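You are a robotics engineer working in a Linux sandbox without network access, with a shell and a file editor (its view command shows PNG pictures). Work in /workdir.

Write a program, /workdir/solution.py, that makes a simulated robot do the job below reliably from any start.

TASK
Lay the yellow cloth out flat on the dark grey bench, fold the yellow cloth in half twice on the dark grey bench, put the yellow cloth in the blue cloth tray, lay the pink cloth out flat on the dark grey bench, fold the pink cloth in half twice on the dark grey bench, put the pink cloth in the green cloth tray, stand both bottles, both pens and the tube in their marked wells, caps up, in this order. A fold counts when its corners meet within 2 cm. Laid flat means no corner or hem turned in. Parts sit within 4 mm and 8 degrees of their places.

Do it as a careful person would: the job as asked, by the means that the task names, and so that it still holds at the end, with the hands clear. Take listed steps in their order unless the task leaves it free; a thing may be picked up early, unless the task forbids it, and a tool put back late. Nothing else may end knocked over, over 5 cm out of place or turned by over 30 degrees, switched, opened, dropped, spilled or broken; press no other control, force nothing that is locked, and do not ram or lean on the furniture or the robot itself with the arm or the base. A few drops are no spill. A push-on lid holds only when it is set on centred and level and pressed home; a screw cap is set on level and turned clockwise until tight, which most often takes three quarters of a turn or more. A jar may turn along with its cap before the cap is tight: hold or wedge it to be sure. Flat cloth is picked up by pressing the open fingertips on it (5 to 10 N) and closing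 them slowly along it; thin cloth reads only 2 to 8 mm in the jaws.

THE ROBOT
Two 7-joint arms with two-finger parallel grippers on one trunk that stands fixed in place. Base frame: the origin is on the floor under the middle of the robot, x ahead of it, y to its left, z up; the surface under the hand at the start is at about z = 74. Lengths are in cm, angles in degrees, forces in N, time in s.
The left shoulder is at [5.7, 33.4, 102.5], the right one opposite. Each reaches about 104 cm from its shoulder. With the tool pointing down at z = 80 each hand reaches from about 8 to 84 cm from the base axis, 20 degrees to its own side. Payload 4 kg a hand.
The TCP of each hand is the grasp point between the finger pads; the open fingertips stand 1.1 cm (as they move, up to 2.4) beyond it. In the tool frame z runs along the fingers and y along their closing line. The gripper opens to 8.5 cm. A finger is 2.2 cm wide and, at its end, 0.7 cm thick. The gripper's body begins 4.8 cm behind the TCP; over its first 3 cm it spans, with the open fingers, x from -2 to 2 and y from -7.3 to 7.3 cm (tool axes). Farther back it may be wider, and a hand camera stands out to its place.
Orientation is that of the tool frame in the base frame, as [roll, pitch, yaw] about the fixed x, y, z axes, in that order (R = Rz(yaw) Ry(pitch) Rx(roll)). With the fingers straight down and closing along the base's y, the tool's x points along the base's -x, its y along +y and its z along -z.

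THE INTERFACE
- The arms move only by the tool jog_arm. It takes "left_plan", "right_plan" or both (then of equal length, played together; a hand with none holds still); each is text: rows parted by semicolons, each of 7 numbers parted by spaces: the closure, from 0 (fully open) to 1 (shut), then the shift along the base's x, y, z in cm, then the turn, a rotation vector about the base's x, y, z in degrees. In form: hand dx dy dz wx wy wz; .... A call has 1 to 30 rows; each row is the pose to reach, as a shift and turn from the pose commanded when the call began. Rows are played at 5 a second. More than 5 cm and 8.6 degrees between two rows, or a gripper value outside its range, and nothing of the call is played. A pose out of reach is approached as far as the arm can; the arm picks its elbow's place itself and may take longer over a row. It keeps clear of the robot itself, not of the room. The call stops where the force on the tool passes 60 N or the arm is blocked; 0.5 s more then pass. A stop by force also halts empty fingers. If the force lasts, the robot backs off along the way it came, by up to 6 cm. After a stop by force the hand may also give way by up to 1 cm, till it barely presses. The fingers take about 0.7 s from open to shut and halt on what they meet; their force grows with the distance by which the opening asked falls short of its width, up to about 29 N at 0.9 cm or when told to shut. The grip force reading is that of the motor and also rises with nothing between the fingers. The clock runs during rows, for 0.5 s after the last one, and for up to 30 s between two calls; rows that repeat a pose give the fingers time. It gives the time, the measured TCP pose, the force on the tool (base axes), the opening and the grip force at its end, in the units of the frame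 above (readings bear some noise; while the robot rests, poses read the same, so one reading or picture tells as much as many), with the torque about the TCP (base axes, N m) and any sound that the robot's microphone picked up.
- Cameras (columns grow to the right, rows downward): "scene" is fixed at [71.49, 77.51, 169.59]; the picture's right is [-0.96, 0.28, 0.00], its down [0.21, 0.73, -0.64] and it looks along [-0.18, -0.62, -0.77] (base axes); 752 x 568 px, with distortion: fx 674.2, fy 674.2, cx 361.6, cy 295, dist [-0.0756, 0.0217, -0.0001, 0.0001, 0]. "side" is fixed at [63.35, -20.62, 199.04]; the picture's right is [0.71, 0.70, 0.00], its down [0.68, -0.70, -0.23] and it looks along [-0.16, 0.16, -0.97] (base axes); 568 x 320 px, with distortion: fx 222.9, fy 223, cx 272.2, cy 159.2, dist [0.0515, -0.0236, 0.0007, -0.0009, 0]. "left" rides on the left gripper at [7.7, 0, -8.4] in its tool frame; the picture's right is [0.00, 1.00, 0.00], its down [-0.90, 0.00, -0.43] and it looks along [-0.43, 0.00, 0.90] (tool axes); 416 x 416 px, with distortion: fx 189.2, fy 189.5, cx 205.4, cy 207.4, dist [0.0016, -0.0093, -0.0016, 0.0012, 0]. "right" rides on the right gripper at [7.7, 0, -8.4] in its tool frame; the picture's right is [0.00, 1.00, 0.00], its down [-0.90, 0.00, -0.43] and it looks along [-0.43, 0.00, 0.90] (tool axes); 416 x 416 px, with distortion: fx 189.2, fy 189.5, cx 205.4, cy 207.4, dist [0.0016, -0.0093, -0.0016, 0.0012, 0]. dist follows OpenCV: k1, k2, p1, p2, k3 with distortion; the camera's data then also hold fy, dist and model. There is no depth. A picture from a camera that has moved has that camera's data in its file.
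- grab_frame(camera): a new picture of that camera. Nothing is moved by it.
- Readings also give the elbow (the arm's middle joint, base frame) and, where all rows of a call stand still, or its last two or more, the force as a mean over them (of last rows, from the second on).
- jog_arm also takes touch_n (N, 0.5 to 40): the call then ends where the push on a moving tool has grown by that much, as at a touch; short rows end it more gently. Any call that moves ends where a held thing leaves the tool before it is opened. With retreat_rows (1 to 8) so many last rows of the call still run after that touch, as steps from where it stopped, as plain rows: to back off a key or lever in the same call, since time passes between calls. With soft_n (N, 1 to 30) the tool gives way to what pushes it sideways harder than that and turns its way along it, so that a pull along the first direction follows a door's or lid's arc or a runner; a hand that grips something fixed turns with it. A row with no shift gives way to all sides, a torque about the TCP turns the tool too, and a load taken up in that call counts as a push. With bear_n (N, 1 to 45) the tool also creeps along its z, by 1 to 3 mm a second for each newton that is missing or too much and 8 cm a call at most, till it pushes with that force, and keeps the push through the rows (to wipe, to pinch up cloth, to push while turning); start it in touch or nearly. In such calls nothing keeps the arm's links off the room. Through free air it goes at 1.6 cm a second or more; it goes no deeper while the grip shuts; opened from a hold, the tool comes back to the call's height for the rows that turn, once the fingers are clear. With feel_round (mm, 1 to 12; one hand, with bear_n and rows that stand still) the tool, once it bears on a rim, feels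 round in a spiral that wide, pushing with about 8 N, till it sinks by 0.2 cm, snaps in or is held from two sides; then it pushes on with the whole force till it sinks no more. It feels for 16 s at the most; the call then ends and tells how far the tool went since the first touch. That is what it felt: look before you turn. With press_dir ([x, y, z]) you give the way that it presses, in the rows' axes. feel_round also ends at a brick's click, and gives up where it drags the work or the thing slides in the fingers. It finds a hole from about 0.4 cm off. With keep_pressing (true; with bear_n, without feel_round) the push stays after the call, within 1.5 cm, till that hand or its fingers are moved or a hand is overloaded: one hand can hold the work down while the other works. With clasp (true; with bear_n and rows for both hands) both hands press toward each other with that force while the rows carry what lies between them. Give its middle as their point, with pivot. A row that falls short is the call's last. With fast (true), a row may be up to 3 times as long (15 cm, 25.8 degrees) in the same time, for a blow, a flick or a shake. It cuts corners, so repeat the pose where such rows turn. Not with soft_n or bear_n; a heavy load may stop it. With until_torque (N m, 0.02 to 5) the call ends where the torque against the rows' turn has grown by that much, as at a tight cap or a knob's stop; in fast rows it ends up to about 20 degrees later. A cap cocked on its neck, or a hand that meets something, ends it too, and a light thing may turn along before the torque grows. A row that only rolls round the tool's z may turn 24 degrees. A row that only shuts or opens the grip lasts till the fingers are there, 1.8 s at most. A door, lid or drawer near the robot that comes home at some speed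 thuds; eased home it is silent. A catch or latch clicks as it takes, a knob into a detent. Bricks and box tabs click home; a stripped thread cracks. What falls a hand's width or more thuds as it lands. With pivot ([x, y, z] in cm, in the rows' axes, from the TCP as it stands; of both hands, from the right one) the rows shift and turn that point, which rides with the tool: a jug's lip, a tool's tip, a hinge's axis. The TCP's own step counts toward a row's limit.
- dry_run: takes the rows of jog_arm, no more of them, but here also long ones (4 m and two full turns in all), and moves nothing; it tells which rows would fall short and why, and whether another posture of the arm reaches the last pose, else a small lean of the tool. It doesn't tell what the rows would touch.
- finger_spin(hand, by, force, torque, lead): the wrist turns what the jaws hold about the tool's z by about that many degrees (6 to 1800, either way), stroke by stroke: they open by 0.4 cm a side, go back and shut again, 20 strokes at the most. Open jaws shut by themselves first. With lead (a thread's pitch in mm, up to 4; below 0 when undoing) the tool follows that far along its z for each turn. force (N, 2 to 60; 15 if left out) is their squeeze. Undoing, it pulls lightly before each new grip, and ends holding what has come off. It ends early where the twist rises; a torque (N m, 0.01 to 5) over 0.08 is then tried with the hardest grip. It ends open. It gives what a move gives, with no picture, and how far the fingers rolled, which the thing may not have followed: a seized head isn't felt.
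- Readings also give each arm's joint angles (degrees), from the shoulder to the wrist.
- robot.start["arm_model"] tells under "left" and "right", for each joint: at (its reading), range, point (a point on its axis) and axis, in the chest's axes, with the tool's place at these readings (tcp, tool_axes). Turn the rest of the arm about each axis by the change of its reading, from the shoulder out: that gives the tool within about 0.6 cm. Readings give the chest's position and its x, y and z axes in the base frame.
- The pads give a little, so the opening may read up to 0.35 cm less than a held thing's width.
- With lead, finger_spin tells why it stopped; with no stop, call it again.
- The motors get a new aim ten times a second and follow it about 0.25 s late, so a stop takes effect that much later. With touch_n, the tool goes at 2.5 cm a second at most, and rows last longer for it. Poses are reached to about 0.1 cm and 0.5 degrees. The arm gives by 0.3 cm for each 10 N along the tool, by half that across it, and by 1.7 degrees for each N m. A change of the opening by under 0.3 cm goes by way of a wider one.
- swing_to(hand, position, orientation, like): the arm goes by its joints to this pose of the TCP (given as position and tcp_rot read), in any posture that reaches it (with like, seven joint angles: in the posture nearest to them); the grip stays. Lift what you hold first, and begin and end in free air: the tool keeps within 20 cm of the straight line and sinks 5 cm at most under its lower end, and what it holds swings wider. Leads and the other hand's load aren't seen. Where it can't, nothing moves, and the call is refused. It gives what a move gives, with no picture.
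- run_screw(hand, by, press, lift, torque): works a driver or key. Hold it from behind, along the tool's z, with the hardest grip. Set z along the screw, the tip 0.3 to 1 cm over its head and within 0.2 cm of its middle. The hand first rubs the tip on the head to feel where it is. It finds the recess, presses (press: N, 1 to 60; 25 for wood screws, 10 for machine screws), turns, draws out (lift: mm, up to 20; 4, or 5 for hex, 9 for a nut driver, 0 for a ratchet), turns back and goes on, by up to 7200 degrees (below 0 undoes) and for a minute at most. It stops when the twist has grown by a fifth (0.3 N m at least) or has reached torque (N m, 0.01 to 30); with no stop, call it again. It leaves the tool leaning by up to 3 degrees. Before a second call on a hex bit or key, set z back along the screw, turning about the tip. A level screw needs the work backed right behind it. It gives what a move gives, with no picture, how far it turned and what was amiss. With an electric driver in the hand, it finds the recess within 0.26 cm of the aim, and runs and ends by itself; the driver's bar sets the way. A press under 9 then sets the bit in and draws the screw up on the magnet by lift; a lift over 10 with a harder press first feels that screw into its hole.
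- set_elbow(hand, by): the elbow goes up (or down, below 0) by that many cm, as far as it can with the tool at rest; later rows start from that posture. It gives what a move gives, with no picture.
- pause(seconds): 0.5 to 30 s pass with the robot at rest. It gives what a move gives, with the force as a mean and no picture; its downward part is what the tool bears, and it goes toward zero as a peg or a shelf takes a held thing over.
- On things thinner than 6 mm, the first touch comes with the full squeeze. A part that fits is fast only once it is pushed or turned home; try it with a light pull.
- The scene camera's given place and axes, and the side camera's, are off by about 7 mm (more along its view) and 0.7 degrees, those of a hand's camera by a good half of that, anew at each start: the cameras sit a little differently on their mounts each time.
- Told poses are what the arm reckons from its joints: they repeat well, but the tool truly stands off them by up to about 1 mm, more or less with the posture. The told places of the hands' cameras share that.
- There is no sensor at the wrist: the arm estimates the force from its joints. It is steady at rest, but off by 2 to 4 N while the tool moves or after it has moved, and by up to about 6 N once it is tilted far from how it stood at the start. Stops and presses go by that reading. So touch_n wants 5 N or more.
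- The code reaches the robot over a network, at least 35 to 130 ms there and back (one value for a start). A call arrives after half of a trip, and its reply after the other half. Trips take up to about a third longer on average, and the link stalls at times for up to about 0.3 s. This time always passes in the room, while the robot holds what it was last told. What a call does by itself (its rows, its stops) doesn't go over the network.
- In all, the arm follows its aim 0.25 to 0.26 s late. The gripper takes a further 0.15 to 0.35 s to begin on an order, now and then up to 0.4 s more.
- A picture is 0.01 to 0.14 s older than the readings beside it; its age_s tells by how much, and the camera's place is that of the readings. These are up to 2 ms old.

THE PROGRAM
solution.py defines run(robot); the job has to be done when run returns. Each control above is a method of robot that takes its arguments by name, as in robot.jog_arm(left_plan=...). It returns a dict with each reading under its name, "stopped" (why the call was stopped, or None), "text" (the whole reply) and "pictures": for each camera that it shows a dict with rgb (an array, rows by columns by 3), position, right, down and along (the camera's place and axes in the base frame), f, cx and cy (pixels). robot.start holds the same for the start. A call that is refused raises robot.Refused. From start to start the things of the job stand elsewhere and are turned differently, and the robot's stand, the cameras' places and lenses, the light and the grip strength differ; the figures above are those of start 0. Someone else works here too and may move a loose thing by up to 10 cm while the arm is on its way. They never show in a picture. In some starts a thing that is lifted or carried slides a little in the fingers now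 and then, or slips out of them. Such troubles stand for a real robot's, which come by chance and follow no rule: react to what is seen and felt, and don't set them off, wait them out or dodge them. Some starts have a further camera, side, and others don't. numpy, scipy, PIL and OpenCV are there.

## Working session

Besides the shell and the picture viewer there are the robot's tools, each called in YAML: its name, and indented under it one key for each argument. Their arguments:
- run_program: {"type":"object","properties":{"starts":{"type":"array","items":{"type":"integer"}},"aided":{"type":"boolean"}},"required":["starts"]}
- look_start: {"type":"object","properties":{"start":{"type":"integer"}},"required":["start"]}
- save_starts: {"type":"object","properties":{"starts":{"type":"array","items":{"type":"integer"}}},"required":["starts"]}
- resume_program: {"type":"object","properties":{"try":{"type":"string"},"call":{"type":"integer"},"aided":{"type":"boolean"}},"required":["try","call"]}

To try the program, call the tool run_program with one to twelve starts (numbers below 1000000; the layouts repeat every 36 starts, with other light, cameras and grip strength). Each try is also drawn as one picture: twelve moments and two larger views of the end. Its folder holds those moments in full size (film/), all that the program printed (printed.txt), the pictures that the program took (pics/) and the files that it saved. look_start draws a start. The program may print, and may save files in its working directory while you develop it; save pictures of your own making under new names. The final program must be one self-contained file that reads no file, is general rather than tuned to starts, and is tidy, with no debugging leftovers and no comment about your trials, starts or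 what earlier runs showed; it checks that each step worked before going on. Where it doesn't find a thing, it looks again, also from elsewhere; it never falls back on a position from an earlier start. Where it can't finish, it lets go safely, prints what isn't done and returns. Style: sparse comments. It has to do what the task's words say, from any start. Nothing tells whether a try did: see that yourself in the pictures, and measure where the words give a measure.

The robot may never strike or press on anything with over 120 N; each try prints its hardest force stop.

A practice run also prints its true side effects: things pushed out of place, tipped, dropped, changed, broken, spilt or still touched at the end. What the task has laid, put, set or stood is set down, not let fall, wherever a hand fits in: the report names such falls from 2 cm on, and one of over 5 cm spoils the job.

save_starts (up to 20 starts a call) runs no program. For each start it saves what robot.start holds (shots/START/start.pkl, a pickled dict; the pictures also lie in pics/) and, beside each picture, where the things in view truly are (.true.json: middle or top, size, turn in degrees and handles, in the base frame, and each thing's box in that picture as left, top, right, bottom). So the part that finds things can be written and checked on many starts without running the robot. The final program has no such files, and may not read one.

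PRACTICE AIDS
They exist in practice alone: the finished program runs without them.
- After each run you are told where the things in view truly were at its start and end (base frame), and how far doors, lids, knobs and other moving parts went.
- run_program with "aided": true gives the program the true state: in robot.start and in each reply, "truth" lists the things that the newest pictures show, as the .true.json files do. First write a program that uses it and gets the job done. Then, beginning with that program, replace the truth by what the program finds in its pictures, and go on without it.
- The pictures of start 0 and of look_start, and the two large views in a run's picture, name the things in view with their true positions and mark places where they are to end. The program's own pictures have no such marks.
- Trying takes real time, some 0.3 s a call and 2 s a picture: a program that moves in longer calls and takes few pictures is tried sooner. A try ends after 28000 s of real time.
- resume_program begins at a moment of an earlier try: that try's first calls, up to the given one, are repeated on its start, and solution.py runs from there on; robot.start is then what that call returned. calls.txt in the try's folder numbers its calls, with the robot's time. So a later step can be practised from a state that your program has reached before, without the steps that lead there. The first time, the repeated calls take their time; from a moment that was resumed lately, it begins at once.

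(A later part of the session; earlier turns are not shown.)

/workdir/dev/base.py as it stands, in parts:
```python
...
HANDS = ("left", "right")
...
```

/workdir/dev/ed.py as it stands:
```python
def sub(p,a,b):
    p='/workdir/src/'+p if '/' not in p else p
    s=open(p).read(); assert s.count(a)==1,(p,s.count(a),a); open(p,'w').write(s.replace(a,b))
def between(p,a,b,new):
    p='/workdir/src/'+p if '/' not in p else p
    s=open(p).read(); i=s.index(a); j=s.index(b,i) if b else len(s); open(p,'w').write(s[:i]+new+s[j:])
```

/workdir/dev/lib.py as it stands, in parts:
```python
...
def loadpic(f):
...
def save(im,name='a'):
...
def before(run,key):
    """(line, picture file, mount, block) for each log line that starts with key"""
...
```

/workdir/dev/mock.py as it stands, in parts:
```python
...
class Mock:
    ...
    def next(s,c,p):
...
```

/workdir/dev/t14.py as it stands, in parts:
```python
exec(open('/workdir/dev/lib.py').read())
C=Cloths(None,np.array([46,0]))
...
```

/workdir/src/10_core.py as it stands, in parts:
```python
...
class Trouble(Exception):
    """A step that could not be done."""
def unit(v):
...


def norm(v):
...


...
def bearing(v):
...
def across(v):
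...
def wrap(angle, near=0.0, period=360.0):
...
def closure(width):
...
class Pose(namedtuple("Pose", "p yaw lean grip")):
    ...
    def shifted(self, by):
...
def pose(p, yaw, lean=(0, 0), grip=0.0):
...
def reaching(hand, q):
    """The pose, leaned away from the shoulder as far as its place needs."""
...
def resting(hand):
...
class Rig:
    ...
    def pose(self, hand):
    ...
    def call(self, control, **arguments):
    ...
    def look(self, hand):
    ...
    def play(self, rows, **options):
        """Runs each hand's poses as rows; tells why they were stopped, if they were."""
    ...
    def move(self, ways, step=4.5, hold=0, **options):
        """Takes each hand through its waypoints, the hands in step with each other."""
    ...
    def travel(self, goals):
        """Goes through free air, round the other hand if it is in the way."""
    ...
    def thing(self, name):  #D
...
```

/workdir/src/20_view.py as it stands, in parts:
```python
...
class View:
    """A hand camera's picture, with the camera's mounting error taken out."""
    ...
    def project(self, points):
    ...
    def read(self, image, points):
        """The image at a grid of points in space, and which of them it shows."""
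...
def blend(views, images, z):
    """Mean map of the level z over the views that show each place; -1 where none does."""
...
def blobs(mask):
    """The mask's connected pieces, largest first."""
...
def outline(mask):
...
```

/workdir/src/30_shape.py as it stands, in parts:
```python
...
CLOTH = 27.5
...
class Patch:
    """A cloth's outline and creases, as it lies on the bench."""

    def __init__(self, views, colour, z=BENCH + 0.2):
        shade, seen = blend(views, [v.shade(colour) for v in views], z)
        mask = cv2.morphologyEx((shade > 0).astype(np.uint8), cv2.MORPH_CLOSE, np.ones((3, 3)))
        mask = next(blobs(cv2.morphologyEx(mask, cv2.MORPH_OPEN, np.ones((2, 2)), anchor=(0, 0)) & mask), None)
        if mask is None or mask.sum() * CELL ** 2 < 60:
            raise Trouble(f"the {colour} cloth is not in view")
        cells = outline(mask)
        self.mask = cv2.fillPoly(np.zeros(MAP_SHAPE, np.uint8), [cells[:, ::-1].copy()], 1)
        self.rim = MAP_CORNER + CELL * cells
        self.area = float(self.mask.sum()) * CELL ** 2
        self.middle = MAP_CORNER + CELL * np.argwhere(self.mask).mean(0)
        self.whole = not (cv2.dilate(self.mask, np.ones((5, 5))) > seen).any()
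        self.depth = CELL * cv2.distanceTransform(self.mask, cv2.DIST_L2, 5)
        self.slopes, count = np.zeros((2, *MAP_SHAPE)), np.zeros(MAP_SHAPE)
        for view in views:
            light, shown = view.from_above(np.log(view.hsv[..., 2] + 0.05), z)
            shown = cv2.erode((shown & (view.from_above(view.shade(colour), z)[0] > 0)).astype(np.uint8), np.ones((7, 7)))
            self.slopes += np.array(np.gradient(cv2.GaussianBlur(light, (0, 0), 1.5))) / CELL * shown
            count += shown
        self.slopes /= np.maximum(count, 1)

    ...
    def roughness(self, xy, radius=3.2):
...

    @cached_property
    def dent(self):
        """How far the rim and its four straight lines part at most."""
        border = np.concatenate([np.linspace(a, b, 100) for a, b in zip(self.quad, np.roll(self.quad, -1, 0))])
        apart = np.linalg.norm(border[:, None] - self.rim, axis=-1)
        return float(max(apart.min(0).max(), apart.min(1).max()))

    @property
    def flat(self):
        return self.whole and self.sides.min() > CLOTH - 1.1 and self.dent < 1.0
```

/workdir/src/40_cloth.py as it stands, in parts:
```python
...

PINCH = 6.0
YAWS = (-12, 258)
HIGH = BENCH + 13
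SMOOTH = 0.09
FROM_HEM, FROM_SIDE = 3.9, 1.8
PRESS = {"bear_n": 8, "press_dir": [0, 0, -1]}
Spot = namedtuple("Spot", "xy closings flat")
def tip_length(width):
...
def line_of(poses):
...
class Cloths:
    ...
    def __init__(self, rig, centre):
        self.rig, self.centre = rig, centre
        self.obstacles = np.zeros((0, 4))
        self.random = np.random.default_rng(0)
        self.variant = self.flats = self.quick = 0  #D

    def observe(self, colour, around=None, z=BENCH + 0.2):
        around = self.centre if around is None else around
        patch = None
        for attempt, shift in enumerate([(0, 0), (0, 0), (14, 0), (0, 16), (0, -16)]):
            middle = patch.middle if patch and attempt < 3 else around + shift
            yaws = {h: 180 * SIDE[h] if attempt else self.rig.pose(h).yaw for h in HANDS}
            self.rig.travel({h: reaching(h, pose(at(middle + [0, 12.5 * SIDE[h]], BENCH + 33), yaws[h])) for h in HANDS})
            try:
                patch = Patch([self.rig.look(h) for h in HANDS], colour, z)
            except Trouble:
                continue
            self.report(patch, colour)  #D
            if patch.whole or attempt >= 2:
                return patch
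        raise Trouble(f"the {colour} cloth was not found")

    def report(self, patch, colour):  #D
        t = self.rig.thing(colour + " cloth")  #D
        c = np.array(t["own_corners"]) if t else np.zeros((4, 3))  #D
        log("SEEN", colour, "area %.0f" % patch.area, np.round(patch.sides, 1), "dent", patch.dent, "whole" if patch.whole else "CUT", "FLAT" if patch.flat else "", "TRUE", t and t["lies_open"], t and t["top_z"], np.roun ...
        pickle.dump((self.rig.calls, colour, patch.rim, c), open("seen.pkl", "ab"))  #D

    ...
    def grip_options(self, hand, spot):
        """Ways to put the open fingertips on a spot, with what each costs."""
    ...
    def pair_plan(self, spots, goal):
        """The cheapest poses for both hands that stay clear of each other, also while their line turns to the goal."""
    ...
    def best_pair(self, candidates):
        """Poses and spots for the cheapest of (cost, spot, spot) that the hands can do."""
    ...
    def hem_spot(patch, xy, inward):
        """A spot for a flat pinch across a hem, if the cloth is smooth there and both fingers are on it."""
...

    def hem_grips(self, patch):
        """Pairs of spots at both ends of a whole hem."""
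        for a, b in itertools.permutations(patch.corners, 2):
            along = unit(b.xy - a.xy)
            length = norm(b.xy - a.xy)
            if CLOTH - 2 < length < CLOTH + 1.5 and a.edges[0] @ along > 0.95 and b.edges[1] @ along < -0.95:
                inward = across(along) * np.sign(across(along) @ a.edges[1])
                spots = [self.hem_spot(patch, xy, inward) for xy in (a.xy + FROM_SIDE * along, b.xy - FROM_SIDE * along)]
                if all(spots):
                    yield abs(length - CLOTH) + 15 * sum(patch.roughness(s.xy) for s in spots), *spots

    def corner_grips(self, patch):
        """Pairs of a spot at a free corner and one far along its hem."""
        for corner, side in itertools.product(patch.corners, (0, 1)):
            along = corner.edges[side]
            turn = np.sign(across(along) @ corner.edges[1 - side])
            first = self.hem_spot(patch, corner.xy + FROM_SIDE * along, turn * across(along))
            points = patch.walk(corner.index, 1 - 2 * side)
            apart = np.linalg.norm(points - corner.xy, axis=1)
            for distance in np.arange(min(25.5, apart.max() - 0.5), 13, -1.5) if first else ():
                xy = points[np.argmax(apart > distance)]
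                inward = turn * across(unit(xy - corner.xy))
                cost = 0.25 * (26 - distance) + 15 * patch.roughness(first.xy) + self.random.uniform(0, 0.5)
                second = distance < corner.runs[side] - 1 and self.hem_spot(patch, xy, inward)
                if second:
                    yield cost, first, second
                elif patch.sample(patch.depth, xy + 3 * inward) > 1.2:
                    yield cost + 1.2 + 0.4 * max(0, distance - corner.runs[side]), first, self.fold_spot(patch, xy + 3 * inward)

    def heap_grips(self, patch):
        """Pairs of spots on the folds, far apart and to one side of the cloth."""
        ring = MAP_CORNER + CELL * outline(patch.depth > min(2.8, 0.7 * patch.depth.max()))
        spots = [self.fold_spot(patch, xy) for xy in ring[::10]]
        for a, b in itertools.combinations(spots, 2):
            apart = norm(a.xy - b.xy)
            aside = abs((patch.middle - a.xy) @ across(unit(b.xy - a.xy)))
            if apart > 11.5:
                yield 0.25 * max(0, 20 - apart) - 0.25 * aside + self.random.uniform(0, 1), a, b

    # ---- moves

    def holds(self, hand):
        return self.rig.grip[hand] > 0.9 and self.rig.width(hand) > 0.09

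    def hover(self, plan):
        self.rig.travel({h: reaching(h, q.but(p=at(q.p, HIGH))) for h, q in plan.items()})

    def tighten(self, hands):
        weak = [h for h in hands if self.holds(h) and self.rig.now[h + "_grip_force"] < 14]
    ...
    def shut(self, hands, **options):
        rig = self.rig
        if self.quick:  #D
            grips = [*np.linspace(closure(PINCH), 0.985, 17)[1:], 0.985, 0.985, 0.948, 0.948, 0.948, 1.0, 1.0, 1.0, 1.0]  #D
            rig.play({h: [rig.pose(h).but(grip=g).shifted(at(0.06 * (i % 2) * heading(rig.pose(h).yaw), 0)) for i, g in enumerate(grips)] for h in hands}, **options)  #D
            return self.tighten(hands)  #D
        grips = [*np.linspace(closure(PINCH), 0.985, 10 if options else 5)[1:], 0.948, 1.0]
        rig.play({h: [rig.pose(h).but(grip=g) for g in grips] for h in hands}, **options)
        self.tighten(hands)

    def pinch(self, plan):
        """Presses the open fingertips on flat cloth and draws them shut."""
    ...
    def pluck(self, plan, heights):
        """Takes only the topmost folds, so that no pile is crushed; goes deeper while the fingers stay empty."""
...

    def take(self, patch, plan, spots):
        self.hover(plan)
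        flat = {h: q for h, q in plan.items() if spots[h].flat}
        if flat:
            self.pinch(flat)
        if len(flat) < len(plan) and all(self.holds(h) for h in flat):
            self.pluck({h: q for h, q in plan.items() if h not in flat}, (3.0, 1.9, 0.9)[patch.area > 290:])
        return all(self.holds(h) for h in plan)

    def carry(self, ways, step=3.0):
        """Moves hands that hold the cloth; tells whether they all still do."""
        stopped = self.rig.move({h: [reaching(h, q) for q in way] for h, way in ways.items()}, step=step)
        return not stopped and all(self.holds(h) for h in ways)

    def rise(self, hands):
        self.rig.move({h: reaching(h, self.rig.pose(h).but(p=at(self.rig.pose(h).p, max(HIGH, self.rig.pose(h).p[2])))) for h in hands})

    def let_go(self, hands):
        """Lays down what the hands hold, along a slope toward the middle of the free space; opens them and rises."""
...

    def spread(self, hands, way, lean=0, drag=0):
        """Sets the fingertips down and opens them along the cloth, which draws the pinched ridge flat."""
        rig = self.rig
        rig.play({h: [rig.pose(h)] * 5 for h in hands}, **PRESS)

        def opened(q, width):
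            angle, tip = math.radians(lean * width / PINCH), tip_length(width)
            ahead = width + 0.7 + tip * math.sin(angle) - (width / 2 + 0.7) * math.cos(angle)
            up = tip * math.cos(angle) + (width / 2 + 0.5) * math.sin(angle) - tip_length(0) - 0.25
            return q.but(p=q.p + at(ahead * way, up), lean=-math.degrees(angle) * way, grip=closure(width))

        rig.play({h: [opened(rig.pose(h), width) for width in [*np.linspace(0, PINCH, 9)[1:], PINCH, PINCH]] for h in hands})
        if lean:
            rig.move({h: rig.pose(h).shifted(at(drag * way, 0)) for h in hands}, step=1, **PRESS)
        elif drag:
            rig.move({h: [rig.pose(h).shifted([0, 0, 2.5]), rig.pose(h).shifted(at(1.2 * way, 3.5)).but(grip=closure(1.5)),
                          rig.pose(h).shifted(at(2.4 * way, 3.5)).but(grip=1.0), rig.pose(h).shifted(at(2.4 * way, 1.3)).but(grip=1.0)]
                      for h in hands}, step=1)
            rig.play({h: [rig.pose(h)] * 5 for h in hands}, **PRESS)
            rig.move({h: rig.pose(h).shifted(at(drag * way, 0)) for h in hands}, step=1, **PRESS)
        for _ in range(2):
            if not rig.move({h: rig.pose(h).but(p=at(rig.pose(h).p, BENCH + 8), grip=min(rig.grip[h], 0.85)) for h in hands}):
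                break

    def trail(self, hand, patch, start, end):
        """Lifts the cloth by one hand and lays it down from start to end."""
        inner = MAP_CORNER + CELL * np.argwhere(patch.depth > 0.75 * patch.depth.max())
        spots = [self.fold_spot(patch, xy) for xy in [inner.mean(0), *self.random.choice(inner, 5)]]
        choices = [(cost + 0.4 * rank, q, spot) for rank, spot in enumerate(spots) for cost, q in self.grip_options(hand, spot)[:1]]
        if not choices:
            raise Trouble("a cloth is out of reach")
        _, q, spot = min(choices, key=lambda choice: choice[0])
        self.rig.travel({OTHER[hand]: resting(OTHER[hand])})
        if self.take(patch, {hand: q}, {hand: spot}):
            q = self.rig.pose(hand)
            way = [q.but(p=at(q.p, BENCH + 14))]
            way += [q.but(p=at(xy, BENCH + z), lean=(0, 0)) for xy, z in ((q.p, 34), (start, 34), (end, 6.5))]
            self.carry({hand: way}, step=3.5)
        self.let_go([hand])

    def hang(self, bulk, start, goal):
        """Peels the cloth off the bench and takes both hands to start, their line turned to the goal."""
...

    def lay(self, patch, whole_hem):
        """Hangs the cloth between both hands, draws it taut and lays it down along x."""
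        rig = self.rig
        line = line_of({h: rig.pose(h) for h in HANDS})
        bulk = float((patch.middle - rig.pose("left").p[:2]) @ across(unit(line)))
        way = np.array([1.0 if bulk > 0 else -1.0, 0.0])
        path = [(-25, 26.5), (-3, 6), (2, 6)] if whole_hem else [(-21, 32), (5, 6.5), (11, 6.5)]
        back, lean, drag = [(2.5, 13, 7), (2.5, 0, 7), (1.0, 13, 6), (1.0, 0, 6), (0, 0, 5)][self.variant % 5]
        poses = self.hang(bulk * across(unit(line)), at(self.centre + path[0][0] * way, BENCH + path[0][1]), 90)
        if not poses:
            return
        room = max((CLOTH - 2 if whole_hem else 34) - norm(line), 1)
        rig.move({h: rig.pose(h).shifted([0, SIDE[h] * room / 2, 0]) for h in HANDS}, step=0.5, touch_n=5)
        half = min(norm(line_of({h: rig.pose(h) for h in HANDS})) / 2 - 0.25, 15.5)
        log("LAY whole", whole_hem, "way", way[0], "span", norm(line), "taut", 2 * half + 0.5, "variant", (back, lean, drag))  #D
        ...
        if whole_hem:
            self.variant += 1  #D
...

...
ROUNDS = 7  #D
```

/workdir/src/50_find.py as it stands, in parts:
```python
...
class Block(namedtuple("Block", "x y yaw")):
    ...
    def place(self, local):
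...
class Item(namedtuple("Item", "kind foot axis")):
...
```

View /workdir/v/a.png

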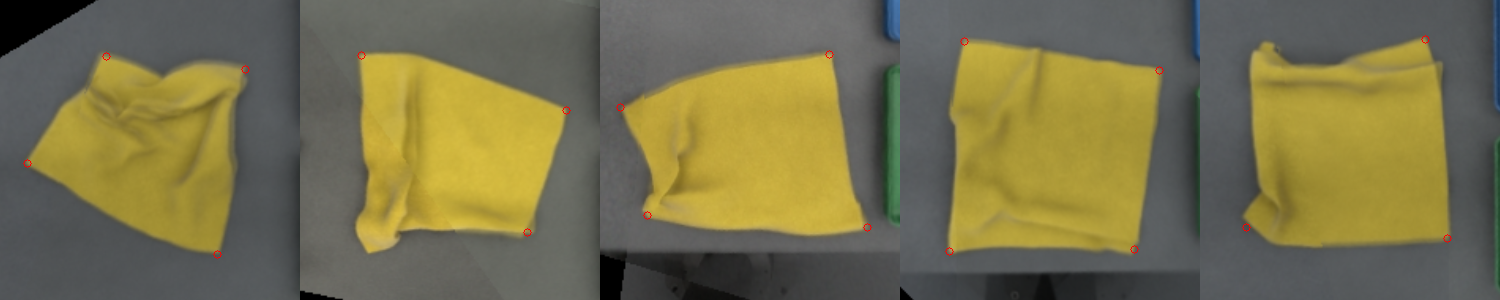

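```bash
cd /workdir; cp -r src src_038; cat > /tmp/e.py <<'E'
exec(open('/workdir/dev/ed.py').read())
F='40_cloth.py'
sub(F,'''        self.variant = self.flats = self.quick = 0  #D
''','''        self.led = np.zeros(2)
        self.variant = 0  #D
''')
sub(F,'''SMOOTH = 0.09
''','''SMOOTH = 0.13
''')
between(F,'    def hem_grips','    def corner_grips','''    def corner_spot(self, patch, corner, side):
        along = corner.edges[side]
        inward = across(along) * np.sign(across(along) @ corner.edges[1 - side])
        return self.hem_spot(patch, corner.xy + FROM_SIDE * along, inward)

    def hem_grips(self, patch):
        """Pairs of spots at both ends of a whole hem."""
        for a, b in itertools.permutations(patch.corners, 2):
            along = unit(b.xy - a.xy)
            length = norm(b.xy - a.xy)
            if CLOTH - 2.3 < length < CLOTH + 1.5 and a.edges[0] @ along > 0.88 and b.edges[1] @ along < -0.88:
                spots = self.corner_spot(patch, a, 0), self.corner_spot(patch, b, 1)
                if all(spots):
                    yield abs(length - CLOTH) - 3 + 15 * sum(patch.roughness(s.xy) for s in spots), *spots

''')
sub(F,'''            along = corner.edges[side]
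            turn = np.sign(across(along) @ corner.edges[1 - side])
            first = self.hem_spot(patch, corner.xy + FROM_SIDE * along, turn * across(along))
''','''            turn = np.sign(across(corner.edges[side]) @ corner.edges[1 - side])
            first = self.corner_spot(patch, corner, side)
''')
sub(F,'''                if second:
                    yield cost, first, second
''','''                if second:
                    yield cost + 15 * patch.roughness(second.xy), first, second
''')
sub(F,'cost + 1.2 + 0.4','cost + 1.9 + 0.4')
sub(F,'''    # ---- moves
''','''    def choose(self, patch, stale):
        """Hems come first; the edge that was held last may be turned under, and chance helps out of a rut."""
        def weighed(candidates):
            for cost, a, b in candidates:
                ahead = unit((a.xy + b.xy) / 2 - patch.middle) @ self.led
                yield cost + max(ahead, 0) + self.random.uniform(0, 0.8 * stale), a, b

        plan, spots = self.best_pair(weighed([*self.hem_grips(patch), *self.corner_grips(patch)]))
        return (plan, spots) if plan else self.best_pair(self.heap_grips(patch))

    # ---- moves
''')
between(F,'        if self.quick:  #D','        grips = [*np.linspace(closure(PINCH), 0.985, 10','')
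between(F,'    def take(','    def carry(','''    def take(self, patch, plan, spots):
        """Grips the spots; tells whether each hand got hold of cloth."""
        rig = self.rig
        flat = {h: q for h, q in plan.items() if spots[h].flat}
        if flat:
            self.pinch(flat)
            missed = {h: q for h, q in flat.items() if not self.holds(h)}
            if missed:
                rig.move({h: [rig.pose(h).shifted([0, 0, 2.5]), q.shifted([0, 0, 3])] for h, q in missed.items()}, hold=2)
                self.pinch(missed)
        if len(flat) < len(plan) and all(self.holds(h) for h in flat):
            self.pluck({h: q for h, q in plan.items() if h not in flat}, (3.0, 1.9, 0.9)[patch.area > 290:])
        return all(self.holds(h) for h in plan)

''')
between(F,'    def carry(','    def rise(','''    def carry(self, ways, step=3.0, **options):
        """Moves hands that hold the cloth; tells whether they all still do."""
        stopped = self.rig.move({h: [reaching(h, q) for q in way] for h, way in ways.items()}, step=step, **options)
        return not stopped and all(self.holds(h) for h in ways)

''')
between(F,'    def spread(','    def trail(','''    def spread(self, hands, way, span=PINCH):
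        """Sets the fingertips down and opens the leading one along the cloth, which draws the pinched ridge flat."""
        rig = self.rig
        rig.play({h: [rig.pose(h)] * 5 for h in hands}, **PRESS)

        def opened(q, width):
            return q.but(p=q.p + at(width / 2 * way, tip_length(width) - tip_length(0) - 0.25), grip=closure(width))

        rig.play({h: [opened(rig.pose(h), width) for width in [*np.linspace(0, span, 9)[1:], span, span]] for h in hands})

    def draw(self, hands, way):
        """Draws the cloth along by its hem with shut fingertips, which pulls out the last pleat."""
        rig = self.rig
        steps = [(0, 2.5, closure(PINCH)), (1.2, 3.5, closure(1.5)), (2.4, 3.5, 1.0), (2.4, 1.3, 1.0)]
        rig.move({h: [rig.pose(h).shifted(at(d * way, z)).but(grip=grip) for d, z, grip in steps] for h in hands}, step=1)
        rig.play({h: [rig.pose(h)] * 5 for h in hands}, **PRESS)
        rig.move({h: rig.pose(h).shifted(at(7 * way, 0)) for h in hands}, step=1, **PRESS)

    def lift_off(self, hands):
        rig = self.rig
        for _ in range(2):
            if not rig.move({h: reaching(h, rig.pose(h).but(p=at(rig.pose(h).p, BENCH + 9), grip=min(rig.grip[h], 0.85))) for h in hands}):
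                break

''')
sub(F,'''        self.rig.travel({OTHER[hand]: resting(OTHER[hand])})
        if self.take(''','''        self.rig.travel({OTHER[hand]: resting(OTHER[hand])})
        self.hover({hand: q})
        self.led = np.zeros(2)
        if self.take(''')
between(F,'    def lay(',None,'''    def lay(self, patch, spots):
        """Hangs the cloth between both hands, draws it taut and lays it down along x."""
        rig = self.rig
        line = line_of({h: rig.pose(h) for h in HANDS})
        bulk = float((patch.middle - rig.pose("left").p[:2]) @ across(unit(line)))
        way = np.array([1.0 if bulk > 0 else -1.0, 0.0])
        by_hem = all(spot.flat for spot in spots.values())
        whole_hem = by_hem and norm(line) > CLOTH - 6
        # The lower edge meets the bench at a low angle, so that it trails and is not turned under.
        path = [(-25, 29.5), (-25, 26), (-25, 26), (-17, 23.3), (-1, 6), (2, 6)] if by_hem else [(-21, 32), (5, 6.5), (11, 6.5)]
        poses = self.hang(bulk * across(unit(line)), at(self.centre + path[0][0] * way, BENCH + path[0][1]), 90)
        self.led = way * (1 if whole_hem else 6)
        if not poses:
            return
        room = max((CLOTH - 2 if whole_hem else 34) - norm(line), 1)
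        rig.move({h: rig.pose(h).shifted([0, SIDE[h] * room / 2, 0]) for h in HANDS}, step=0.5, touch_n=5)
        half = min(norm(line_of({h: rig.pose(h) for h in HANDS})) / 2 - 0.25, 15.5)
        log("LAY whole", whole_hem, "way", way[0], "span", norm(line), "taut", 2 * half + 0.5)  #D
        if by_hem: self.spy("hanging")  #D
        ways = {h: [poses[h].but(p=at(self.centre + d * way + [0, SIDE[h] * half], BENCH + z)) for d, z in path] for h in HANDS}
        if whole_hem:
            for h in HANDS:
                ways[h][-1] = ways[h][-1].but(lean=(0, 0))
                ways[h].append(ways[h][-1].shifted(at(-2.5 * way, -3.0)))
        if self.carry(ways, step=4.3 if by_hem else 3.5) and whole_hem:
            self.spread(HANDS, way)
            self.draw(HANDS, way)
            self.lift_off(HANDS)

    def spy(self, what):  #D
        self.rig.call("grab_frame", camera="scene")  #D
        t = self.rig.thing(self.colour + " cloth")  #D
        log("SPY", what, t and t["top_z"], t and t["own_corners"])  #D

    def unmoved(self, patch, hands):
        """Whether the hovering hands see the cloth where it was."""
        views = [self.rig.look(h) for h in hands]
        shade, seen = blend(views, [v.shade(patch.colour) for v in views], patch.level)
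        near = seen & (cv2.dilate(patch.mask, np.ones((41, 41))) > 0)
        wrong = cv2.erode((near & ((shade > 0) != (patch.mask > 0))).astype(np.uint8), np.ones((5, 5)))
        log("UNMOVED", wrong.sum() * CELL ** 2)  #D
        return wrong.sum() * CELL ** 2 < 6

    # ---- steps

    def flatten(self, colour, patch):
        """Lays the cloth down by the best two spots, again and again, till its outline is the full square."""
        best, stale, nearly = 0, 0, 0
        self.led = np.zeros(2)
        for _ in range(ROUNDS):
            nearly += patch.spans(CLOTH, CLOTH, 1.3, 1.3)
            if patch.spans(CLOTH, CLOTH, 1.0, 0.7) or (nearly > 3 and patch.spans(CLOTH, CLOTH, 1.3, 1.3)):
                return patch
            best, stale = max(best, patch.area), 0 if patch.area > best + 25 else stale + 1
            plan, spots = self.choose(patch, stale) if stale < 4 + 3 * (best > 600) else (None, None)
            log("ROUND", "stale", stale, plan and [(np.round(spots[h].xy, 1).tolist(), spots[h].flat) for h in HANDS])  #D
            if plan:
                self.hover(plan)
                if self.take(patch, plan, spots):
                    self.lay(patch, spots)
                if any(self.rig.grip[h] > 0.9 for h in HANDS):
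                    self.let_go(HANDS)
            else:
                self.fetch(patch)
                best = 0
            patch = self.observe(colour)
        raise Trouble(f"the {colour} cloth would not lie flat")

    def fetch(self, patch):
        """Brings the cloth to the middle of the free space with one hand, which also undoes its folds."""
        hand = "left" if patch.middle[1] > max(0, self.centre[1] - 8) else "right"
        self.trail(hand, patch, self.centre + [10, -8 * SIDE[hand]], self.centre + [-4, 8 * SIDE[hand]])

    def fold(self, patch, first):
        """Lifts the cloth along a middle line and lays the two hanging halves down together."""
        rig = self.rig
        quad = patch.quad
        middles = (quad + np.roll(quad, -1, 0)) / 2
        lines = [(middles[k], middles[k + 2]) for k in (0, 1)]
        a, b = min(lines, key=lambda line: abs(unit(line[1] - line[0])[0]) if first else norm(line[1] - line[0]))
        along = unit(b - a)
        inset = FROM_SIDE if first else (norm(b - a) - 10.4) / 2
        ends = [Spot(xy, [across(along)], True) for xy in (a + inset * along, b - inset * along)]
        way = np.array([1.0, 0.0] if first else [0.0, -1.0])
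        middle = np.array([42.0, self.centre[1] + 2] if first else [48.0, self.centre[1] + 1])
        choices = [(*self.pair_plan(spots, goal), spots, goal) for goal in ([90] if first else [0, 180])
                   for spots in (dict(zip(HANDS, ends)), dict(zip(HANDS, ends[::-1])))]
        _, plan, spots, goal = min(choices, key=lambda choice: choice[0])
        log("FOLD", first, goal, "variant", self.variant % 3, plan and [(np.round(q.p, 1).tolist(), round(q.yaw), np.round(q.lean).tolist()) for q in plan.values()])  #D
        if not plan:
            return self.fetch(patch)
        self.hover(plan)
        if self.unmoved(patch, HANDS) and self.take(patch, plan, spots):
            poses = self.hang(np.zeros(2), at(middle - 12 * way, BENCH + 18), goal)
            low = 3.6 if first else 4.2
            path, step = [(0, 15.5), (0, 15.5), (10, 12.3), (20, low + 1), (23, low)], 3.6
            if self.variant % 3 == 1: path, step = [(0, 15.8), (0, 15.8), (14, 11.5), (21, 6), (23, low)], 7.5  #D
            if self.variant % 3 == 2: path, step = [(0, 15.3), (0, 15.3), (13, 12.3), (23, low)], 1.8  #D
            self.variant += 1  #D
            self.spy("hanging")  #D
            if poses and self.carry({h: [q.but(p=at(q.p[:2] + d * way, BENCH + z)) for d, z in path] for h, q in poses.items()}, step=step, **({"fast": True} if step > 5 else {})):
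                self.spy("laid")  #D
                rig.move({h: rig.pose(h).but(grip=closure(4)) for h in HANDS}, hold=1)
                sweep = [(2.5, 0.3), (4.5, 1.5), (4.5, 7)] if first else [(2.5, 1.2), (3.5, 3), (3.5, 7)]
                rig.move({h: [reaching(h, rig.pose(h).shifted(at(d * way, z))) for d, z in sweep] for h in HANDS}, step=2.5)
        if any(rig.grip[h] > 0.9 for h in HANDS):
            self.let_go(HANDS)

    def put_in(self, patch, tray):
        """Takes the folded cloth by its last fold and draws it over the rim into the tray."""
        rig, hand = self.rig, "right"
        middles = (patch.quad + np.roll(patch.quad, -1, 0)) / 2
        k = int(np.argmin(middles[:, 1]))
        inward = unit(middles[k - 2] - middles[k])
        spot = Spot(middles[k] + FROM_HEM * inward, [inward], True)
        way = min((unit(edge) for edge in tray - np.roll(tray, 1, 0)), key=lambda edge: edge[1])
        turn = wrap(bearing(way) - bearing(-inward))
        options = [q for _, q in self.grip_options(hand, spot) if YAWS[0] < -(q.yaw + turn) < YAWS[1]]
        if not options:
            return self.fetch(patch)
        rig.travel({"left": resting("left")})
        self.hover({hand: options[0]})
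        if self.unmoved(patch, [hand]) and self.take(patch, {hand: options[0]}, {hand: spot}):
            q = rig.pose(hand)
            path = [(-15, 13.5), (-5, 11), (0.5, 6.5), (3, 5.4), (1.8, 4)]
            ways = [q.but(p=at(q.p[:2] + 5 * inward, BENCH + 14))]
            ways += [q.but(p=at(tray.mean(0) + d * way, BENCH + z), yaw=q.yaw + turn, lean=(0, 0)) for d, z in path]
            self.carry({hand: ways[:2]}, step=2.5); self.spy("hanging"); ways = ways[1:]  #D
            if self.carry({hand: ways}, step=2.5):
                self.spy("laid")  #D
                self.spread([hand], way, 5.3)
                self.lift_off([hand])
        if rig.grip[hand] > 0.9:
            self.let_go([hand])
''')
sub(F,'''PINCH = 6.0
''','''ROUNDS = 16
PINCH = 6.0
''')
between(F,'    def observe(','    def report(','''    def observe(self, colour, around=None, level=BENCH + 0.2):
        around = self.centre if around is None else around
        self.colour = colour  #D
        patch = None
        for attempt, shift in enumerate([(0, 0), (0, 0), (20, 0), (0, 20), (0, -24), (22, -24)]):
            middle = patch.middle if patch else around + shift
            yaws = {h: 180 * SIDE[h] if attempt else self.rig.pose(h).yaw for h in HANDS}
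            self.rig.travel({h: reaching(h, pose(at(middle + [0, 12.5 * SIDE[h]], BENCH + 33), yaws[h])) for h in HANDS})
            patch = find_patch([self.rig.look(h) for h in HANDS], colour, level)
            if patch: self.report(patch, colour)  #D
            if patch and (patch.whole or attempt >= 2):
                return patch
        raise Trouble(f"the {colour} cloth was not found")

''')
sub(F,'"FLAT" if patch.flat else ""','"FLAT" if patch.spans(CLOTH, CLOTH, 1.0, 0.7) else ""')

F='30_shape.py'
between(F,'    def __init__(self, views','        cells = outline(mask)','''    def __init__(self, views, colour, z, mask, seen):
        self.colour, self.level = colour, z
''')
between(F,'    @property\n    def flat',None,'''    def spans(self, length, width, slack, dent):
        """Whether the outline is a neat rectangle of this size."""
        sides = np.roll(self.sides, int(self.sides[::2].sum() < self.sides[1::2].sum()))
        return self.whole and np.abs(sides - [length, width] * 2).max() < slack and self.dent < dent


def find_patch(views, colour, z):
    shade, seen = blend(views, [v.shade(colour) for v in views], z)
    mask = cv2.morphologyEx((shade > 0).astype(np.uint8), cv2.MORPH_CLOSE, np.ones((3, 3)))
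    mask = next(blobs(cv2.morphologyEx(mask, cv2.MORPH_OPEN, np.ones((2, 2)), anchor=(0, 0)) & mask), None)
    return Patch(views, colour, z, mask, seen) if mask is not None and mask.sum() * CELL ** 2 > 60 else None
''')
E
python3 /tmp/e.py; grep -n "Patch(" -r src dev/*.py | grep -v "^dev/[et][0-9]" | head; cat dev/mock.py dev/rounds.py; sed -n 1,30p dev/vw.py
```

```text
src/80_job.py:34:        self.heaps = {colour: Patch(views, colour, BENCH + 1) for colour in ("yellow", "pink")}
src/30_shape.py:116:    return Patch(views, colour, z, mask, seen) if mask is not None and mask.sum() * CELL ** 2 > 60 else None
dev/x3.py:13:    c.trail("left", Patch(views, "yellow", 75), (near + 10, line - 13), (near + 10, line + 16))
dev/x3.py:14:    c.trail("right", Patch(views, "pink", 75), (near + 46, line + 8), (near + 46, line - 12))
dev/x4.py:25:        c.report(Patch([rig.look("right")], "yellow", 75), "yellow")
"""Crude offline robot, only to catch exceptions and slow planning.  python3 dev/mock.py LAYOUT"""
import sys,json,pickle,os,time,numpy as np,cv2
from scipy.spatial.transform import Rotation as R
os.chdir('/workdir/v')
S={}
exec(compile(open('/workdir/solution.py').read(),'/workdir/solution.py','exec'),S)
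COL={'white':(235,235,235),'blue':(40,90,200),'red':(200,45,35),'orange':(230,160,30),'black':(20,20,20),'green':(40,160,80),'yellow':(235,200,50),'pink':(235,140,155)}
class Refused(Exception): pass
class Mock:
    Refused=Refused
    def __init__(s,n):
        s.T=json.load(open(f'/workdir/shots/{n}/all.json')); st=pickle.load(open(f'/workdir/shots/{n}/start.pkl','rb'))
        s.cam=st['pictures']['left']; s.clock=0
        s.P={h:np.array(st[h+'_position'],float) for h in ('left','right')}
        s.R={h:R.from_euler('xyz',st[h+'_tcp_rot'],degrees=True).as_matrix() for h in s.P}
        s.W={h:8.5 for h in s.P}; s.held={h:None for h in s.P}
        s.items={}
        for k in S['KIT']:
            t=s.T[k.name]; ax=np.array([0,0,1.]) if t['tilt']<45 else np.append(S['heading'](t['yaw']-90),0)
            s.items[k.name]=[k,np.array(t['centre'])-ax*k.cap.high/2,ax]
        s.cloth={c:np.array(s.T[c+' cloth']['corners'])[:,:2] for c in ('yellow','pink')}
        for c in s.cloth: s.cloth[c]=s.cloth[c].mean(0)+np.array([[-10,-6],[10,-5],[7,7],[-8,6]])
        s.stage={'yellow':0,'pink':0}
        rng=np.random.default_rng(0); s.dots=np.c_[rng.uniform(25,100,500),rng.uniform(-55,55,500),np.full(500,74.)]
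        s.start=s.reply(); s.start['pictures']={h:s.pic(h) for h in s.P}
    def reply(s,**k):
        r={'stopped':None,'text':'','clock':s.clock,'pictures':{},'truth':[v for v in s.T.values()],**k}
        for h in s.P:
            r.update({h+'_position':s.P[h].tolist(),h+'_tcp_rot':R.from_matrix(s.R[h]).as_euler('xyz',degrees=True).tolist(),h+'_force':[0,0,0],h+'_moment':[0,0,0],h+'_gripper_width':s.W[h],h+'_grip_force':25 if s.held[h] else 0,h+'_joint angles':[0]*7,h+'_elbow':[0,0,0]})
        return r
    def pic(s,h):
        A=s.R[h]; p=dict(s.cam); p.update(position=s.P[h]+A@[7.7,0,-8.4],right=A@[0,1,0],down=A@[-.9026,0,-.4306],along=A@[-.4306,0,.9026],rgb=None)
        v=S['View'](p,h,np.zeros(6)); im=np.full((832,832,3),80,np.uint8)
        def poly(pts,c):
            pts=np.array(pts,float).reshape(-1,3)
            if ((pts-v.place)@v.axes[:,2]).min()<2: return
            uv=v.project(pts)*2+.5
            if np.abs(uv).max()<6000: cv2.fillConvexPoly(im,cv2.convexHull(np.round(uv*8).astype(np.int32)),c,cv2.LINE_8,3)
        ring=np.array([S['heading'](a) for a in range(0,360,15)])
        for d in s.dots: poly(d+np.c_[ring[::4]*.4,np.zeros(6)],(110,110,110))
        for c in ('blue','green'):
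            t=s.T[c+' cloth tray']; poly([[t['centre'][0]+a,t['centre'][1]+b,76.5] for a in(-9.75,9.75) for b in(-9.75,9.75)],COL[c])
        for c,q in s.cloth.items(): poly(np.c_[q,np.full(len(q),74.2)],COL[c])
        t=s.T['kit block']; B=S['Block'](*t['centre'][:2],t['yaw'])
        poly([[*B.place([a,b]),77] for a in(-8.5,8.5) for b in(-5.5,5.5)],COL['white'])
        for k in S['KIT']:
            poly(np.c_[B.place(k.well)+ring*(k.body.radius+.12),np.full(24,77)],(90,90,90))
            poly([[*B.place(np.add(k.well,[a,b-k.body.radius-.8])),77] for a in(-2,2) for b in(-.45,.45)],COL[k.body.colour])
        for k,f,ax in sorted(s.items.values(),key=lambda i:-np.linalg.norm(i[1]-v.place)):
            u=S['unit'](np.cross(ax,[1,.1,.1])); rr=ring@[u,np.cross(ax,u)]
            for part in (k.body,k.cap):
                poly([f+ax*z+rr*part.radius for z in(max(part.low,2.5*(ax[2]>.9 and f[2]>74.3)),part.high)],(95,95,95) if part.colour=='white' else COL[part.colour])
                if ax[2]>.5: poly(f+ax*part.high+rr*part.radius,COL[part.colour])
        p['rgb']=cv2.resize(im,(416,416),interpolation=cv2.INTER_AREA); return p
    def grab_frame(s,camera): s.clock+=.1; return s.reply(pictures={camera:s.pic(camera)})
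    def dry_run(s,**k): return s.reply()
    def pause(s,seconds): s.clock+=seconds; return s.reply()
    def jog_arm(s,**k):
        plans={h:np.array([r.split() for r in k[h+'_plan'].split(';')],float) for h in s.P if h+'_plan' in k}
        assert len({len(p) for p in plans.values()})==1,'unequal'
        s.clock+=.2*len(next(iter(plans.values())))+.5
        for h,rows in plans.items():
            assert len(rows)<=30 and np.isfinite(rows).all() and rows[:,0].min()>=0 and rows[:,0].max()<=1
            p0,R0=s.P[h].copy(),s.R[h].copy()
            for r in rows:
                p,A=p0+r[1:4],R.from_rotvec(r[4:],degrees=True).as_matrix()@R0
                if 'bear_n' in k: p[2]=74+S['tip_length'](8.5*(1-r[0])) if not isinstance(s.held[h],tuple) else p[2]
                else: assert np.linalg.norm(p-s.P[h])<=5.001,('step',np.linalg.norm(p-s.P[h]))
                assert np.degrees(R.from_matrix(A@s.R[h].T).magnitude())<=8.6,'turn'
                if np.linalg.norm(p-30.95*A[:,2]-S['SHOULDER'][h])>72.5: print('OUT OF REACH',h,p)
                s.P[h],s.R[h]=p,A; w=8.5*(1-r[0]); H=s.held[h]
                if isinstance(H,tuple):
                    it=s.items[H[0]]; it[1],it[2]=p+A@H[1],A@H[2]
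                    if w>2*it[0].body.radius+.3:
                        s.held[h]=None; print('  released',H[0],it[1].round(2),it[2].round(2))
                    else: w=2*it[0].body.radius
                elif H:
                    if w>1.5:
                        s.held[h]=None
                        if not any(s.held.values()): s.next(H,p)
                    else: w=.3
                else:
                    for n,(kd,f,ax) in s.items.items():
                        d=p-f; t=d@ax
                        if 0<t<kd.cap.high and np.linalg.norm(d-t*ax)<3 and abs((d-t*ax)@A[:,1])<1 and w<2*kd.body.radius: s.held[h]=(n,A.T@(f-p),A.T@ax); w=2*kd.body.radius
                    for c,q in s.cloth.items():
                        if not s.held[h] and w<.3 and p[2]<79 and cv2.pointPolygonTest(q.astype(np.float32),tuple(p[:2]),True)>-1: s.held[h]=c; w=.3; s.hands=sum(map(bool,s.held.values()))
                s.W[h]=w
        if len(plans)==2 or True:
            g=S['gap'](*(S['pose_from'](h,s.P[h],s.R[h],1-s.W[h]/8.5).spheres() for h in s.P))
            if g<0: print('HANDS TOUCH',round(g,2),s.P)
        return s.reply()
    def next(s,c,p):
        m=(s.P['left']+s.P['right'])[:2]/2; sq=lambda a,b,t=0:np.array([[-a,-b],[a,-b],[a,b],[-a,b]])/2@R.from_euler('z',t,degrees=True).as_matrix()[:2,:2]
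        if s.hands==1:
            s.cloth[c]=s.cloth[c]-s.cloth[c].mean(0)+p[:2]+([0,3] if s.stage[c]>3 else [0,5])
        else:
            s.stage[c]+=1; n=s.stage[c]; z=np.array([48,m[1]])
            s.cloth[c]={1:z+[[-10,-11],[12,-11],[12,9],[0,12],[-5,5]],2:z+[[-10,-13.7],[12,-13.7],[12,13.7],[-3,13.7]],3:z+sq(27.5,27.5,3),4:z+sq(13.7,27.5,2)}.get(n,z+sq(13.7,13.7,2))
        print('  cloth',c,'stage',s.stage[c],s.cloth[c].mean(0).round(1))
m=Mock(int(sys.argv[1])); t=time.time()
S['run'](m); print('done clock %.0f real %.0f'%(m.clock,time.time()-t))
import sys,glob,re
for d in sorted(glob.glob('/workdir/runs/'+sys.argv[1]+'_*'),key=lambda d:int(d.split('start')[1])):
    out=[]
    for l in open(d+'/log.txt'):
        if l.startswith('SEEN'):
            m=re.search(r'SEEN (\w).*\] dent ([\d.]+) (\w+) (FLAT)? ?TRUE (\S+)',l)
            out.append(m[1]+(m[5][1:] if m[5]!='None' else 'a'+l.split()[3])+('F' if m[4] else ''))
        if l.startswith('ROUND'): out.append('>'+l.split()[1][:3]+''.join(x[0] for x in re.findall('True|False|None',l)))
        if l.startswith('LAY whole True') and 'variant' in l: out[-1]+=l.split('variant')[1].strip().replace(' ','')
        if l.startswith('FOLD'): out.append('>fold')
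    if out: print(d.split('start')[1],' '.join(out))
# vw.py run cx cy half  -> montage of all pics of the run: scene crops round (cx,cy), hand pics as ortho
import sys,glob,json,cv2,numpy as np,os
sys.path.insert(0,'/workdir/dev')
from base import project
def load(f):
    p=json.load(open(f[:-4]+'.json')); p={k:(np.array(v) if isinstance(v,list) else v) for k,v in p.items()}
    p['bgr']=cv2.imread(f); return p
def tile(f,cx,cy,half,S,run):
    p=load(f) if os.path.exists(f[:-4]+'.json') else None
    if 'scene' in f:
        u,v=project(p,[cx,cy,82]).astype(int); r=int(half*7.5)
        im=cv2.resize(cv2.getRectSubPix(p['bgr'],(2*r,2*r),(float(u),float(v))),(S,S),interpolation=cv2.INTER_CUBIC)
    else:
        g=np.arange(S)*2*half/S-half
        G=np.stack(np.meshgrid(cx-g,cy-g,indexing='ij'),-1)
        uv=project(p,np.dstack([G,np.full(G.shape[:2],74.3)])).astype(np.float32)
        im=cv2.remap(p['bgr'],uv[...,0],uv[...,1],cv2.INTER_CUBIC)
        for x in range(int(cx-half)//10*10,int(cx+half)+1,10):
            r=int((cx-x+half)/(2*half)*S); cv2.line(im,(0,r),(8,r),(255,255,255)); cv2.putText(im,str(x),(9,r+4),0,.35,(255,255,255))
        for y in range(int(cy-half)//10*10,int(cy+half)+1,10):
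            c=int((cy-y+half)/(2*half)*S); cv2.line(im,(c,0),(c,8),(255,255,255)); cv2.putText(im,str(y),(c-8,18),0,.35,(255,255,255))
    cv2.putText(im,os.path.basename(f)[:-4],(3,S-5),0,.4,(0,255,255))
    return im
if __name__=='__main__':
    run=glob.glob('/workdir/runs/'+sys.argv[1]+'*')[0]; cx,cy,half=map(float,sys.argv[2:5]); S=int(sys.argv[5]) if len(sys.argv)>5 else 380
    fs=sorted(glob.glob(run+'/pics/*.png'),key=lambda f:int(os.path.basename(f).split('_')[0]))
    fs=eval('fs['+(sys.argv[6] if len(sys.argv)>6 else '1:')+']')
    ims=[tile(f,cx,cy,half,S,run) for f in fs]
    cols=min(len(ims),max(1,1560//S)); ims+=[ims[0]*0]*(-len(ims)%cols)
    cv2.imwrite('/workdir/v/a.png',np.vstack([np.hstack(ims[i:i+cols]) for i in range(0,len(ims),cols)]))
```

```bash
cd /workdir; cat > dev/t15.py <<'E'
exec(open('/workdir/dev/lib.py').read())
rows=[]
for run in sys.argv[1:]:
    for l,f,mount,block in before(run,'STANDS'):
        kind=next(k for k in KIT if k.name in l)
        v=View(loadpic(f),'left',mount)
        it=Item(kind,at(block.place(kind.well),WELL_FLOOR),UP)
        u=v.project(it.foot+UP*5)
        im=cv2.resize(cv2.getRectSubPix(v.rgb,(110,110),(float(u[0]),float(u[1]))),(220,220),interpolation=cv2.INTER_CUBIC)
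        cv2.putText(im,l[l.index('['):l.index(']')],(2,12),0,.4,(255,255,0))
        rows.append(im)
rows+=[rows[0]*0]*(-len(rows)%7)
save(np.vstack([np.hstack(rows[i:i+7]) for i in range(0,len(rows),7)]))
E
python3 dev/t15.py 038_start3 038_start8 038_start12
```

```text
(no output)
```

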